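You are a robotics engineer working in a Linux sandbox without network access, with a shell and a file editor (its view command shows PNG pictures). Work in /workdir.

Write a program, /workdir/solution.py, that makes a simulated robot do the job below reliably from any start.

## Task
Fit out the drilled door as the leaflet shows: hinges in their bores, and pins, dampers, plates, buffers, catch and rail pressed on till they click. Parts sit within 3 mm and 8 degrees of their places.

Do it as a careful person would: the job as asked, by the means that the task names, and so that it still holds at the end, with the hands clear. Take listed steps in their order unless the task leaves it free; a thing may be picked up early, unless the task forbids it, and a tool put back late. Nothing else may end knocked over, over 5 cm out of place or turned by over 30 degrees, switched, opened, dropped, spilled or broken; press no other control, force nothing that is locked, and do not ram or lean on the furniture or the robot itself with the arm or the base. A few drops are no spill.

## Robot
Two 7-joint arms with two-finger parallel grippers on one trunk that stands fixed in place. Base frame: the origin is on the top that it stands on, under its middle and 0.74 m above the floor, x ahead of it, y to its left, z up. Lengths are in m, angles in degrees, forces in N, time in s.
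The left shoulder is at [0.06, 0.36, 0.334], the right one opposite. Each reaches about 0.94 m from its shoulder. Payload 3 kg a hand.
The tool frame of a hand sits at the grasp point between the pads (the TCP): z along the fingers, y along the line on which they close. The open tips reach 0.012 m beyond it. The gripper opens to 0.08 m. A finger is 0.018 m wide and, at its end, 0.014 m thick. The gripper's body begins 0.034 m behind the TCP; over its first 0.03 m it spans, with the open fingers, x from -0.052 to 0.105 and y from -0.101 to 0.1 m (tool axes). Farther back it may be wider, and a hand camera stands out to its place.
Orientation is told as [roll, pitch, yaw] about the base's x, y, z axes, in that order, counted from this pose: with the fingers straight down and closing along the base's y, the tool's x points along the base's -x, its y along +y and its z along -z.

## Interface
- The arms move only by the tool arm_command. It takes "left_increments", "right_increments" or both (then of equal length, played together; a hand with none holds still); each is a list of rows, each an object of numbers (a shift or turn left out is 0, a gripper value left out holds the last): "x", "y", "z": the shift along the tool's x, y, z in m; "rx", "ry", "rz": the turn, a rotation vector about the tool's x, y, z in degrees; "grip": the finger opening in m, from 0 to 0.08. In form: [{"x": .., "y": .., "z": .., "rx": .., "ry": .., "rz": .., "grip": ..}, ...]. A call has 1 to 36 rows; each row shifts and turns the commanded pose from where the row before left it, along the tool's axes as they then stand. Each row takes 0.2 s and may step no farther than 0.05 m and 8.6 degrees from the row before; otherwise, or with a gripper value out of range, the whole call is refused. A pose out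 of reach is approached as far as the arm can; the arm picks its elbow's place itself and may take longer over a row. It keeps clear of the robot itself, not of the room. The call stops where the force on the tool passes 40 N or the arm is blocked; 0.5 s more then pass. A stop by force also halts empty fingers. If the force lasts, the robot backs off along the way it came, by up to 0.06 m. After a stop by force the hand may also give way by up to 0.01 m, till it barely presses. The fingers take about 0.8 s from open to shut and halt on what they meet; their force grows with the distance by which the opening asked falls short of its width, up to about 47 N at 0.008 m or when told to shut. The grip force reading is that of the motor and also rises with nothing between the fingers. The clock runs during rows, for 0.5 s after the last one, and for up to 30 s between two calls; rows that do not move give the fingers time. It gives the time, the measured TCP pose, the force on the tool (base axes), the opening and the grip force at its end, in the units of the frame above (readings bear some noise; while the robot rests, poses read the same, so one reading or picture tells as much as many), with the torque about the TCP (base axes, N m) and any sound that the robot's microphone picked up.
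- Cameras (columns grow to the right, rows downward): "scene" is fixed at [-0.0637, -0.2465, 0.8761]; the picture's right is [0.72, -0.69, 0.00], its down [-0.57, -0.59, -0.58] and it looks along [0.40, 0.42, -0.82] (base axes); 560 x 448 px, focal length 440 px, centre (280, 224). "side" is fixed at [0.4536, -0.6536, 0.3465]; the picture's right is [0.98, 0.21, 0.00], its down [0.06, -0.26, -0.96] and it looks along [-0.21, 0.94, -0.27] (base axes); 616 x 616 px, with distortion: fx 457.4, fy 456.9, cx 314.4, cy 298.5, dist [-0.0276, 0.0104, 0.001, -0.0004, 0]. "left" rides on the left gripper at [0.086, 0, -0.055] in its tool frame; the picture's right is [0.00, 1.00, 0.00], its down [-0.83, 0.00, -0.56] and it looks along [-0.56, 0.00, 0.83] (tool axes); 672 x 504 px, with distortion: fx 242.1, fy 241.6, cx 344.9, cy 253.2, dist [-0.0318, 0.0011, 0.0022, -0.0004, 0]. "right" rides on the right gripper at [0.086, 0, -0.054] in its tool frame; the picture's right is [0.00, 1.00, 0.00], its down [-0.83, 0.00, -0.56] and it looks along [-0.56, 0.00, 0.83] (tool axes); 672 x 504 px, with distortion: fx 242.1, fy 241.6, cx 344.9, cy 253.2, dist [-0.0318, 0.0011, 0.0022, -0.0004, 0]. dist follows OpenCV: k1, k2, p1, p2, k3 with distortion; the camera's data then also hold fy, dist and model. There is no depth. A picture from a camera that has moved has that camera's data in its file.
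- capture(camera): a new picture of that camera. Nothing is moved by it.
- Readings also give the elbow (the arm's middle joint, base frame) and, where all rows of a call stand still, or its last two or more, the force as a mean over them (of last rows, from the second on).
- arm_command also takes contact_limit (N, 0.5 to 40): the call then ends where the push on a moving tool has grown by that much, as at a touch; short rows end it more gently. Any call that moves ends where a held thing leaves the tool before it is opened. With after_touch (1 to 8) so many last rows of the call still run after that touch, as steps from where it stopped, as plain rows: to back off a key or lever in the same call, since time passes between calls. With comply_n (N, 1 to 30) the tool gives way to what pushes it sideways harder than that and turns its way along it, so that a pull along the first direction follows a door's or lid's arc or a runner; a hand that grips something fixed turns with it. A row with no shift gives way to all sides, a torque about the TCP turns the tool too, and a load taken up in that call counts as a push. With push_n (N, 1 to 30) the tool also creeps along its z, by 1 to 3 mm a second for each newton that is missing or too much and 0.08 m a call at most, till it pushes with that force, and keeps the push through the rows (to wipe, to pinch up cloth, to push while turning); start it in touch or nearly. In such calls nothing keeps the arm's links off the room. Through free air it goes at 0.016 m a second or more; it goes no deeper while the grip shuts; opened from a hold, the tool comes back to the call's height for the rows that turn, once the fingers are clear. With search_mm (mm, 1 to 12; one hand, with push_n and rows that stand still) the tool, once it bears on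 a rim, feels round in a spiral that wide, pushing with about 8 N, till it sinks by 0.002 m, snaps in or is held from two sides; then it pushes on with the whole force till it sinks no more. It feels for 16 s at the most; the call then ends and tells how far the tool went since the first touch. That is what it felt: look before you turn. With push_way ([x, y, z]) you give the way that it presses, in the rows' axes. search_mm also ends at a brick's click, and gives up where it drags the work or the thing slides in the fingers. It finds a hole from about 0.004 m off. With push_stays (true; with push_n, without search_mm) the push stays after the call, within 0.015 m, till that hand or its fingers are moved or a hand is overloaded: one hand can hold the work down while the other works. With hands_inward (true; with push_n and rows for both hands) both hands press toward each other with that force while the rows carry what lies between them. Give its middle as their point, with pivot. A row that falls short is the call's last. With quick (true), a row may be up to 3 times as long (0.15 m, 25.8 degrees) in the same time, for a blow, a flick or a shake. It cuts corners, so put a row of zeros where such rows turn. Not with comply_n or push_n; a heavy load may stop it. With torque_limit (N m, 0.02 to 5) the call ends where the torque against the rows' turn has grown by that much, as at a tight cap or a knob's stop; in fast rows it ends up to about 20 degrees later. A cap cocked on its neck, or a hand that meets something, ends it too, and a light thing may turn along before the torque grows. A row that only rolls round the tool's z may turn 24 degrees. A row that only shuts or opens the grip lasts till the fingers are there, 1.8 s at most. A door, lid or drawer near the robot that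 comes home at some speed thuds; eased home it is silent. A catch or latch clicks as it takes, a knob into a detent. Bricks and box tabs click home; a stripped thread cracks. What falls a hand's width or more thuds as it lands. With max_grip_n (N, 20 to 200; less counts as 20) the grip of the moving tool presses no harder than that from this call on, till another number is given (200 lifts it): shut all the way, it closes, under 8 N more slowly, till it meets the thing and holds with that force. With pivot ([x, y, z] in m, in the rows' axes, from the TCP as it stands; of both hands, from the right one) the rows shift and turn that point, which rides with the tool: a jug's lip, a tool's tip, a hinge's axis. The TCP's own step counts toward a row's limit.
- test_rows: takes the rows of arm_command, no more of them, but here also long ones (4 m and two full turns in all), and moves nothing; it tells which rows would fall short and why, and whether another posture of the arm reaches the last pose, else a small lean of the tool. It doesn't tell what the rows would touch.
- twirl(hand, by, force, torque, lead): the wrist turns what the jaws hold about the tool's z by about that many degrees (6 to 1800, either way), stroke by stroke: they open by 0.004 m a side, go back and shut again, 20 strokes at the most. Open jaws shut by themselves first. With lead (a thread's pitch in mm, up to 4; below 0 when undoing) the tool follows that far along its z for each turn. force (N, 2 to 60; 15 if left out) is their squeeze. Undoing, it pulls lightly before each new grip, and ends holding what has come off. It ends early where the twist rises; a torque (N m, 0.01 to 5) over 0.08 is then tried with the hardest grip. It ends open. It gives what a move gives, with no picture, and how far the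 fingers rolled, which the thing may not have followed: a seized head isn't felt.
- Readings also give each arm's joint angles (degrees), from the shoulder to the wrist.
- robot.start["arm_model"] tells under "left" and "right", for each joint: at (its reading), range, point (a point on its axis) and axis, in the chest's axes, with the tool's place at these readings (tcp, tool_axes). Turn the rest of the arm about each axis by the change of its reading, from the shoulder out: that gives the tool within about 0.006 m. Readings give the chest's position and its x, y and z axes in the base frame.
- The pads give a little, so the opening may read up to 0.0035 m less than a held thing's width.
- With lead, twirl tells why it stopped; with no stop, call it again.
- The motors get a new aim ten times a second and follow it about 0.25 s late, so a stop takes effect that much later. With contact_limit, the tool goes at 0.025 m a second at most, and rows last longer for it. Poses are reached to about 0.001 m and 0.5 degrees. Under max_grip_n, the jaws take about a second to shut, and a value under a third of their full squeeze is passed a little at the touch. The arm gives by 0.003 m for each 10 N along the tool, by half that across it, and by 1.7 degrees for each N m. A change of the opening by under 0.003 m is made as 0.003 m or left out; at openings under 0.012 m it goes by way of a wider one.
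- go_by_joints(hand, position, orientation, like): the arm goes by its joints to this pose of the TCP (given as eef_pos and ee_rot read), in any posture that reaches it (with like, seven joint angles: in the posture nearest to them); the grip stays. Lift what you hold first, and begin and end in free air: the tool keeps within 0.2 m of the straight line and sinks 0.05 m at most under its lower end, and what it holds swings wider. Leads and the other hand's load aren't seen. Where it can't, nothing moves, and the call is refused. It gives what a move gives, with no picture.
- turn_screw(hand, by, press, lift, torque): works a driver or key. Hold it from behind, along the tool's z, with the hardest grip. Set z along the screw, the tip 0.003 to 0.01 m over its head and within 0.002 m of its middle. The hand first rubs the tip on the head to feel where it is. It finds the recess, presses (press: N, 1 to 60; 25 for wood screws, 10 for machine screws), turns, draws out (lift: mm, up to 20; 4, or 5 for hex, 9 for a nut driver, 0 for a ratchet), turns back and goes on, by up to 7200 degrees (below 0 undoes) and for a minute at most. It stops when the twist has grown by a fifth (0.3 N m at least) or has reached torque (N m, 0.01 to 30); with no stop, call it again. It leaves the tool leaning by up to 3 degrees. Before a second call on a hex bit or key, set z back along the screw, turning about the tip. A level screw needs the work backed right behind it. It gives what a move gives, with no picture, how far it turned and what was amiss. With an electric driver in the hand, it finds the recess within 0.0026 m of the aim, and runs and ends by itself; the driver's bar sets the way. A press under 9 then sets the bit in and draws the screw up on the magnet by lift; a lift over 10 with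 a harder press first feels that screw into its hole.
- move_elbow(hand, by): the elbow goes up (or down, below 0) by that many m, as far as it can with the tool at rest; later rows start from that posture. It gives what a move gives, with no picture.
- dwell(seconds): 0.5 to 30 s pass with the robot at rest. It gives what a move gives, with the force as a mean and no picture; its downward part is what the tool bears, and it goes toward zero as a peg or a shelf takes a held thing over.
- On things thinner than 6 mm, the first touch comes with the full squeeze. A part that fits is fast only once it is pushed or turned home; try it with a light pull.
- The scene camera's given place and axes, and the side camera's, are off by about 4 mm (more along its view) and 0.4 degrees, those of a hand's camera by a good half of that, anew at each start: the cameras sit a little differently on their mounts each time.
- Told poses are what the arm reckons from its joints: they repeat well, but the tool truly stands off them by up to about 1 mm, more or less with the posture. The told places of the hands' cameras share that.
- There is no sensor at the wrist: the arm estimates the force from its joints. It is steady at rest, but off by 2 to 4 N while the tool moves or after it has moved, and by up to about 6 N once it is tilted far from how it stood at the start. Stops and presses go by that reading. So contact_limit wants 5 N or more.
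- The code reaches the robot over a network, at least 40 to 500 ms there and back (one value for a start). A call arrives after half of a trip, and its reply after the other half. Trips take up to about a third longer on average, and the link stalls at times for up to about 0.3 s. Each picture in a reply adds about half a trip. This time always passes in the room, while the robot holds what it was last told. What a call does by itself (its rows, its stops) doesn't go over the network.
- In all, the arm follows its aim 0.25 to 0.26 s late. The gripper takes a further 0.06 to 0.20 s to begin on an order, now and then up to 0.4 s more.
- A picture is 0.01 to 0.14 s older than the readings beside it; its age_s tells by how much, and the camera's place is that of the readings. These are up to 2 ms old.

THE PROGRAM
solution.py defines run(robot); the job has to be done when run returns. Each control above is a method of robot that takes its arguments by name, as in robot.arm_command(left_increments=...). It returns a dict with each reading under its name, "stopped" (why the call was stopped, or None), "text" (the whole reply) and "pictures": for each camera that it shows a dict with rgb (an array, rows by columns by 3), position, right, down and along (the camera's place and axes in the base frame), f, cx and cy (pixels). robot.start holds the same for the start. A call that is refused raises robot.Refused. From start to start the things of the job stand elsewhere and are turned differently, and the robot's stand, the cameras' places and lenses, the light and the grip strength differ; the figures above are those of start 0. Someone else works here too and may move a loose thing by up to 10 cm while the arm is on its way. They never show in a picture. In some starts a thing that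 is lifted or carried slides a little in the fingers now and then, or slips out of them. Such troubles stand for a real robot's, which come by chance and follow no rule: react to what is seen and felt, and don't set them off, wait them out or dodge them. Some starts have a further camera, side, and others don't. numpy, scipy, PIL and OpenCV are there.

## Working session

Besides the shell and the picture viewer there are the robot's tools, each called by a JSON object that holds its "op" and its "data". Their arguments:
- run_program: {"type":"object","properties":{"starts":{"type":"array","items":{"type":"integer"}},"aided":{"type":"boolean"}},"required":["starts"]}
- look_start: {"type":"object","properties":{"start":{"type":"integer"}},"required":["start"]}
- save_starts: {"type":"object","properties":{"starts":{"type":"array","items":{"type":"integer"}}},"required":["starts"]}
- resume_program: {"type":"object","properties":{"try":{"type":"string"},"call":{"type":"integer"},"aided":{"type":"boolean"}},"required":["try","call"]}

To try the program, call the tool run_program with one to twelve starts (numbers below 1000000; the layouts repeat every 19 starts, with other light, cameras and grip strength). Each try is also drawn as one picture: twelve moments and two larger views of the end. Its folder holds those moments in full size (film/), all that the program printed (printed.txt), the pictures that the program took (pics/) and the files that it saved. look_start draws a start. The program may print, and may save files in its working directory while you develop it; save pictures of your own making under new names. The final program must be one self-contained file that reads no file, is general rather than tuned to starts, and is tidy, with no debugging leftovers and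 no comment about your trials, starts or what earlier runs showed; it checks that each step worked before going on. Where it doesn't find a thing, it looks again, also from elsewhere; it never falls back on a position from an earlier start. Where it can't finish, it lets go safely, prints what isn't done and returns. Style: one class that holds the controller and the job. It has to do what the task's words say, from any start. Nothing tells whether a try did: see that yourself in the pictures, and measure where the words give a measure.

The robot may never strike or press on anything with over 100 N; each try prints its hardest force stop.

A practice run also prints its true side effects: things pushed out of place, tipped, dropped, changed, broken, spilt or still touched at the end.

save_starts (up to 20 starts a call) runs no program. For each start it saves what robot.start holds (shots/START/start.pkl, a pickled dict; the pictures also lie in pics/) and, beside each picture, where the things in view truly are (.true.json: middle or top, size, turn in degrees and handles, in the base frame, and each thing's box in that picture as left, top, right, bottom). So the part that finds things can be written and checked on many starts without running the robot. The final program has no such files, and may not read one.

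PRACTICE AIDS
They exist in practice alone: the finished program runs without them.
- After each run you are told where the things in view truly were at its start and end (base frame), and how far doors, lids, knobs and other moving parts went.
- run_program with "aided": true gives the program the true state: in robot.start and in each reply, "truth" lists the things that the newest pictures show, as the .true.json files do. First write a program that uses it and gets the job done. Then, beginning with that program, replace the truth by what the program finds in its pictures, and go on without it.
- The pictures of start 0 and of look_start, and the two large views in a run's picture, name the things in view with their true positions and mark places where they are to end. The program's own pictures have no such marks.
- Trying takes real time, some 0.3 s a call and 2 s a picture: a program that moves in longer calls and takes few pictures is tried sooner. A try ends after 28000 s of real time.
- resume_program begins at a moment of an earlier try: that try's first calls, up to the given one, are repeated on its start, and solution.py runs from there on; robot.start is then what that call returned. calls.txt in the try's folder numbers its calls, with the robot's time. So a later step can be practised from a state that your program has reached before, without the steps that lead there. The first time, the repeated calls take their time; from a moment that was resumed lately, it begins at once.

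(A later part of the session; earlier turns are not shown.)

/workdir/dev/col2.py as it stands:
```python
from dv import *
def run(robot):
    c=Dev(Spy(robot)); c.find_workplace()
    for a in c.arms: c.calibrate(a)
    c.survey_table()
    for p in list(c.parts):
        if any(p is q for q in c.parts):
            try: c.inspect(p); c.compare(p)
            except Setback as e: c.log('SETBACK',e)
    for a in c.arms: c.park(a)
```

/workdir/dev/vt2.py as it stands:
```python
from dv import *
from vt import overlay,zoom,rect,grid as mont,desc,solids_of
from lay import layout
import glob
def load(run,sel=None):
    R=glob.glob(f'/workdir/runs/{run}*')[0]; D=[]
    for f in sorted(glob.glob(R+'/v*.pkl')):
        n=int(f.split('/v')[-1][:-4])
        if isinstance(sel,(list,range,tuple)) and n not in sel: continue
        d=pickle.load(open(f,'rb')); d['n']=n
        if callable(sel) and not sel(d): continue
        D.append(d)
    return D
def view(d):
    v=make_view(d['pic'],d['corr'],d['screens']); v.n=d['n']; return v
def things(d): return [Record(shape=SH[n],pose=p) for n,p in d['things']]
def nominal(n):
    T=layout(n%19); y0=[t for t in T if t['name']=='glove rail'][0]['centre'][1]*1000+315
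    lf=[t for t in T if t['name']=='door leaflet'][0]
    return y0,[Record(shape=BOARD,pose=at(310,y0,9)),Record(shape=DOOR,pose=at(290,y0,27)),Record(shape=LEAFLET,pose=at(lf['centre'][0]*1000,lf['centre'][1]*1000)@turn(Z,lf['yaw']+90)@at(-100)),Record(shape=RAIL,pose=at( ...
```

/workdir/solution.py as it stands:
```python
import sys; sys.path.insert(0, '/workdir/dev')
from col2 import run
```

```bash
cd /workdir/runs; ls 007_start4; cut -c1-260 007_start4/printed.txt | tail -50; cat 007_start4/solution.py | cut -c1-200 | head -60
```

```text
c0.pkl
calls.txt
d0.pkl
d1.pkl
d2.pkl
d3.pkl
d4.pkl
film
film.png
h1.pkl
h3.pkl
h4.pkl
h5.pkl
p0.pkl
p1.pkl
p2.pkl
p3.pkl
p4.pkl
p5.pkl
p6.pkl
p7.pkl
p8.pkl
pics
printed.txt
solution.py
move left [0.6 0.2 0.3] err [-0.3  0.1 -0.6] [ 0.  -0.1  0. ] None [-0.9, -0.4, 1.3] [13.1, 4.7, 4.4, 111.6, -0.5, 63.7, 17.7] t 2.4 wall 1.9
grip l [439.6 300.9  69.1] [-0.2, -0.1, 9.0] F [-0.6, -1.4, 0.3] gap 15.9 41.9 q [  7   9   2 158   0  12  18] t 12.5 []
go [386.5 150.   72. ] l [387.6 150.   75.6] [0.0, -0.2, -0.3] F [-1.3, -0.2, 0.6] gap 15.9 42.2 q [ 18   9  13 158  -8  14  38] t 19.0 ["stopped in row 1 (left hand): the force on the tool changed by as much as was asked; the commanded pose now lies on the ro
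   TRUTH h1 [([0.377, 0.15, 0.05], -90.0, 0)]
grip l [387.4 150.1  75.5] [0.0, -0.1, -0.3] F [-1.5, -0.1, 0.4] gap 40.0 0.1 q [ 18   9  13 158  -8  14  38] t 21.0 []
   TRUTH h3 [([0.378, 0.15, 0.05], -90.0, 2)]
   TRUTH h4 [([0.325, 0.295, 0.044], -90.0, 0)]
go [ 241.  -196.8   37.8] r [ 306.2 -280.1  220.3] [3.0, -8.8, 52.7] F [-1.7, 0.5, 0.5] gap 25.5 0.1 q [-43 -93  64 174  73  98 -89] t 31.6 ['right hand out of reach, approached as far as the arm can: row 1 (row 1: joint 4 at its end (1 is at the shoulder); sh
grip r [ 306.2 -280.1  220.3] [3.0, -8.8, 52.7] F [-1.8, 0.6, 0.5] gap 0.0 32.8 q [-43 -93  64 174  73  98 -89] t 33.0 []
   TRUTH p0 [([0.32, -0.241, 0.015], 101.0, 90)]
go [ 306.2 -280.1  320.3] r [ 306.  -280.9  320.3] [2.9, -8.9, 52.7] F [-2.2, 0.8, -0.1] gap 0.0 33.0 q [-44 -85  42 164  52  99 -85] t 35.0 []
   TRUTH p1 [([0.32, -0.241, 0.015], 101.0, 90)]
go [371.5 124.2  57.3] r [372.4 124.9  57.7] [0.1, -15.4, 90.3] F [-0.9, 0.1, -0.1] gap 0.0 32.2 q [ 23  35  29 127 -28  11 -18] t 41.2 []
   TRUTH p2 [([0.241, -0.195, 0.024], -90.0, 0)]
go [371.5 124.2  47.3] r [371.1 123.4  46.5] [-0.2, -14.8, 89.9] F [-1.4, 1.0, 1.2] gap 0.0 33.0 q [ 25  36  26 127 -29  10 -16] t 43.2 []
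   TRUTH p3 [([0.241, -0.195, 0.024], -90.0, 0)]
grip r [371.1 123.7  46.9] [-0.2, -14.8, 89.9] F [-1.2, 1.0, 1.1] gap 21.8 0.0 q [ 25  36  26 127 -29  10 -16] t 45.0 []
   TRUTH p4 [([0.241, -0.195, 0.024], -90.0, 0)]
   TRUTH p5 [([0.241, -0.195, 0.024], -90.0, 0)]
grip r [370.8 123.7  72.2] [-0.3, -14.8, 89.9] F [-0.8, 0.3, 0.4] gap 0.0 32.6 q [ 22  33  30 128 -27  13 -18] t 48.3 []
go [371.5 127.4  63.1] r [372.1 127.8  63.3] [0.2, -12.2, 89.9] F [0.0, 1.0, -0.4] gap 0.0 32.6 q [ 24  34  29 126 -27  16 -17] t 49.3 []
go [371.5 127.4  46.1] r [371.9 127.1  45.7] [-0.2, -11.9, 89.9] F [-1.5, -0.7, -0.6] gap 0.0 32.4 q [ 27  36  26 125 -29  14 -15] t 50.9 []
   TRUTH p6 [([0.241, -0.195, 0.024], -90.0, 0)]
push 10 r [371.8 128.5  43. ] [-0.3, -11.9, 89.9] F [-0.8, -3.7, 9.7] gap 0.0 32.8 q [ 27  36  25 125 -29  14 -15] t 53.4 []
   TRUTH p7 [([0.241, -0.195, 0.024], -90.0, 0)]
push 18 r [371.8 128.8  42.6] [-0.4, -11.8, 89.8] F [-2.2, -5.9, 16.1] gap 0.0 32.1 q [ 27  36  25 125 -29  14 -15] t 56.0 []
   TRUTH p7 [([0.241, -0.195, 0.024], -90.0, 0)]
push 28 r [372.1 129.2  41.8] [-0.4, -11.7, 89.9] F [-5.2, -11.3, 26.1] gap 0.0 32.3 q [ 28  37  25 124 -29  14 -15] t 58.5 []
   TRUTH p7 [([0.241, -0.195, 0.024], -90.0, 0)]
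go [372.1 129.2 101.8] r [371.5 130.2  91.9] [-0.2, -12.0, 89.9] F [-0.1, -1.2, -1.5] gap 0.0 32.7 q [ 22  30  32 127 -25  19 -18] t 60.3 []
   TRUTH p8 [([0.241, -0.195, 0.024], -90.0, 0)]
   TRUTH h5 [([0.379, 0.15, 0.05], -90.0, 3)]
grip l [441.9 410.5  28.8] [-0.1, 0.0, 75.1] F [-1.6, -1.2, 2.5] gap 21.8 42.3 q [-10  18   2 156  -4   6  71] t 69.8 []
go [386.5 150.  108. ] l [386.7 150.1 107.7] [-0.1, -0.1, -0.2] F [-0.8, -0.6, 1.7] gap 21.8 41.7 q [ 13   2  20 158  -2  20  34] t 75.2 []
   TRUTH d0 [([0.38, 0.15, 0.099], -90.0, 0)]
go [386.5 150.   52. ] l [387.7 149.5 103.4] [0.1, -0.2, -0.1] F [-0.7, -2.0, 3.3] gap 21.8 42.4 q [ 13   3  19 158  -4  19  35] t 77.2 ["stopped in row 1 (left hand): the force on the tool changed by as much as was asked; the commanded pose now lies on the ro
   TRUTH d1 [([0.381, 0.149, 0.095], -90.0, 0)]
search l [384.3 149.9 103.7] [0.0, -0.3, -0.1] F [2.4, -3.5, 8.2] gap 21.8 42.0 q [ 13   2  19 159  -3  19  35] t 95.2 ['the left tool went since the first touch: [-0.004, -0.0001, 0.0005]']
   TRUTH d2 [([0.378, 0.149, 0.095], -90.0, 1)]
push 10 l [384.6 150.  103.6] [0.1, -0.4, -0.1] F [2.6, -3.2, 10.2] gap 21.8 42.0 q [ 13   2  19 159  -3  19  35] t 97.8 []
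   TRUTH d3 [([0.378, 0.15, 0.095], -90.0, 1)]
push 18 l [386.3 149.8 103.2] [0.1, -1.0, 0.2] F [3.1, -0.8, 19.3] gap 21.8 41.5 q [ 13   3  19 159  -5  18  37] t 100.3 []
   TRUTH d3 [([0.38, 0.149, 0.094], -90.0, 1)]
push 28 l [387.5 149.7 102.5] [0.0, -1.3, 0.1] F [1.1, -1.1, 29.0] gap 21.8 41.9 q [ 13   3  19 159  -5  17  37] t 102.9 []
   TRUTH d3 [([0.381, 0.149, 0.094], -90.0, 2)]
grip l [387.5 149.6 102.5] [-0.1, -1.3, 0.1] F [-0.1, -1.3, 0.1] gap 39.6 0.1 q [ 13   3  19 159  -5  17  37] t 105.6 []
go [387.5 149.6 182.5] l [383.5 150.3 170.5] [0.3, -0.2, 0.2] F [-1.2, -0.6, -0.6] gap 39.6 0.1 q [ 15 -11  20 158   6  32  29] t 106.8 []
   TRUTH d4 [([0.362, 0.48, 0.011], -127.0, 0)]
grip l [320.4 430.3  29.7] [0.4, -0.3, 68.5] F [-1.0, -0.4, 0.6] gap 21.5 42.5 q [-101  -40  115  165   96   35   -9] t 113.3 []
   TRUTH c0 [([0.319, 0.425, 0.021], 158.0, 1)]
import sys; sys.path.insert(0, '/workdir/dev')
from ex import *
def run(robot):
    b = Ex(robot); y0 = 45; b.home(y0); h = 'left'
    b.go(h, tool((439, 300.4, 130), 9), grip=40, quiet=True); b.go(h, tool((439, 300.4, 69), 9), quiet=True); b.grip(h, 0)
    b.lift(h, 90, quiet=True); b.go(h, tool((386.5, y0 + 105, 160), 0), quiet=True); b.go(h, tool((386.5, y0 + 105, 93), 0), quiet=True)
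    b.go(h, tool((386.5, y0 + 105, 72), 0), contact_limit=8); b.tell(h, 'cup hinge', 'h1')
    b.grip(h, 40); b.lift(h, 60, quiet=True); b.tell(h, 'cup hinge', 'h3')
    b.go(h, tool((400, 400, 200), 0), quiet=True); b.tell(h, 'cup hinge', 'h4')
    h = 'right'
    G = tool((241, -195, 39), 90, 15) @ frame(p=(0, 0, 0))
    G = tool((241, -195, 31), 90, 15) @ frame(p=(0, 0, -7))
    b.go(h, frame(p=(0, 0, 100)) @ G, grip=26, quiet=True); b.lift(h, -100, quiet=True); b.go(h, G); b.grip(h, 0); b.tell(h, 'locking pin', 'p0')
    b.lift(h, 100); b.tell(h, 'locking pin', 'p1')
    S = frame(p=(371.5 - 241, y0 + 81 + 195, 3.5)) @ G
    b.go(h, frame(p=(0, 0, 100)) @ S, quiet=True); b.go(h, frame(p=(0, 0, 16)) @ S); b.tell(h, 'locking pin', 'p2')
    b.go(h, frame(p=(0, 0, 6)) @ S, contact_limit=8); b.tell(h, 'locking pin', 'p3')
    b.grip(h, 22); b.tell(h, 'locking pin', 'p4'); b.lift(h, 25, quiet=True); b.tell(h, 'locking pin', 'p5')
    b.grip(h, 0)
    P = tool((371.5, y0 + 81, 38.5), 90, 12) @ frame(p=(-4, 0, -12))
    b.go(h, frame(p=(0, 0, 12)) @ P); b.go(h, frame(p=(0, 0, -5)) @ P, contact_limit=8); b.tell(h, 'locking pin', 'p6')
    for n in (10, 18, 28):
        b.call(h, [{}] * 6, 'push %d' % n, push_n=n); b.tell(h, 'locking pin', 'p7')
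    b.lift(h, 60); b.tell(h, 'locking pin', 'p8'); b.tell(h, 'cup hinge', 'h5')
    b.go(h, tool((400, -200, 200), 90), quiet=True)
    h = 'left'
    c = np.array([440, 404, 0]) + RZ(75) @ [6.5, 0, 0]
    b.go(h, tool((c[0], c[1], 140), 75), quiet=True); b.go(h, tool((c[0], c[1], 28), 75), quiet=True); b.grip(h, 0)
    b.lift(h, 110, quiet=True); b.go(h, tool((386.5, y0 + 105, 140), 0), quiet=True); b.go(h, tool((386.5, y0 + 105, 108), 0)); b.tell(h, 'hinge damper', 'd0')
    b.go(h, tool((386.5, y0 + 105, 52), 0), contact_limit=8); b.tell(h, 'hinge damper', 'd1')
    if b.T(h)[2, 3] > 95: b.call(h, [{}] * 5, 'search', push_n=10, search_mm=4); b.tell(h, 'hinge damper', 'd2')
    for n in (10, 18, 28):
        b.call(h, [{}] * 6, 'push %d' % n, push_n=n); b.tell(h, 'hinge damper', 'd3')
    b.grip(h, 40); b.lift(h, 80); b.tell(h, 'hinge damper', 'd4')
    c = np.array([319, 426, 0]) + RZ(249) @ [-1.5, 0, 0]
    b.go(h, tool((c[0], c[1], 140), 69), quiet=True); b.go(h, tool((c[0], c[1], 30), 69) @ frame(p=(-3, 0, 0)), quiet=True); b.grip(h, 0); b.tell(h, 'cross plate', 'c0')
    b.lift(h, 110, quiet=True)
```

```bash
cd /workdir/runs/009_start3; head -12 calls.txt | cut -c1-150; tail -3 calls.txt | cut -c1-150; grep "^#" log.txt | tail -2 | cut -c1-100; grep -c REFUSED log.txt; grep REFUSED log.txt | cut -c1-330 | head -5; grep -i -c refus calls.txt
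```

```text
1 1.4 s arm_command
2 2.5 s arm_command
3 4.1 s go_by_joints
4 7.0 s go_by_joints
5 7.2 s capture
6 10.4 s go_by_joints
7 13.4 s go_by_joints
8 13.6 s capture
9 23.6 s go_by_joints
10 28.7 s go_by_joints
11 28.8 s capture
12 31.9 s go_by_joints
188 480.7 s go_by_joints
189 480.9 s capture
190 514.5 s go_by_joints
#189 t481 w810 R J err [ 0.3  0.  -0.3] dq 5 -> [  99.2 -604.7  141.6] [ 18.3 -18.    4.9] F [ 0.3 -
#191 t514 w898 R J err [0.2 0.2 0.4] dq 1 -> [ 330.2 -639.8  380.4] [  0.1   0.1 -45.2] F [-0.1  0.3
1
#178 go_by_joints REFUSED it found no way there; nothing moved {'hand': 'right', 'position': [0.2938305728810044, -0.3383441759243333, 0.09238860206624426], 'orientation': [-10.404355144879032, 12.412360943033494, -11.165427911182864], 'like': [-109.09925856444347, 33.705122127879974, 100.09862750318314, 170.86158970232594, -58.
0
```

```bash
cd /workdir/dev; for n in 3 11 17; do python3 st.py 009_start$n $n & if [ $n = 11 ]; then wait; fi; done; wait
```

```text
left board [ 20.1  -0.3 -18. ] 7 cands 23s rejected: 0.46/hin139
    hinge 139(0.43), hinge 120(0.45), damper 88(0.47), damper 82(0.47), plate 64(0.48), plate 51(0.42)
right board [ 20.    0.2 -18. ] 15 cands 48s rejected: 0.27/dam-16 0.39/pla-19 0.37/dam-49 0.33/pla-14 0.27/pla-13 0.37/pla-24 0.36/pla-31 0.34/dam-38
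    buffer 42(0.62), catch 39(0.54), pin 29(0.66), pin 27(0.36), pin 25(0.58), buffer 24(0.65), pin 22(0.60)
MISSED []
left board [ 20.3   0.5 -18. ] 12 cands 27s rejected: 0.57/pin1 0.38/pin2 0.39/pin34 0.34/buf-1 0.23/hin-5
    hinge 129(0.49), hinge 109(0.43), plate 94(0.42), damper 83(0.46), plate 65(0.51), damper 62(0.34), hinge 37(0.24) FALSE[ 85.9 432.6  31.9]
right board [ 20.2  -0.1 -18. ] 17 cands 50s rejected: 0.32/buf-3 0.37/buf-14 0.23/dam-12 0.33/dam-2 0.31/pla-1 0.24/dam-17 0.35/dam-39 0.32/pla-17 0.24/pla-8 0.34/dam-20
    catch 47(0.52), buffer 41(0.69), pin 30(0.78), pin 22(0.67), pin 21(0.51), buffer 16(0.74), pin 15(0.30)
MISSED []
left board [ 19.7  -0.3 -18. ] 14 cands 25s rejected: 0.53/pin20 0.73/pin18 0.32/pin-6 0.31/pin-6 0.25/dam-2 0.22/pla-22
    hinge 104(0.52), hinge 89(0.58), damper 89(0.34), damper 77(0.45), plate 56(0.38), damper 56(0.51) FALSE[235.7 339.   26.4], pin 30(0.68) FALSE[231.6 506.7   5.8], pin 8(0.59) FALSE[221.8 475.9   4.1]
right board [ 20.1  -0.  -18. ] 19 cands 44s rejected: 0.35/buf-8 0.36/buf-19 0.34/buf-17 0.24/dam-12 0.44/pla-15 0.38/dam-31 0.37/dam-13 0.39/pla-17 0.39/dam-46 0.40/dam-32 0.34/dam-20 0.23/dam-30
    catch 40(0.60), pin 36(0.71), pin 36(0.75), pin 30(0.58), buffer 28(0.63), buffer 28(0.60), pin 26(0.64)
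MISSED [('cross plate', [0.236, 0.34, 0.021])]
```

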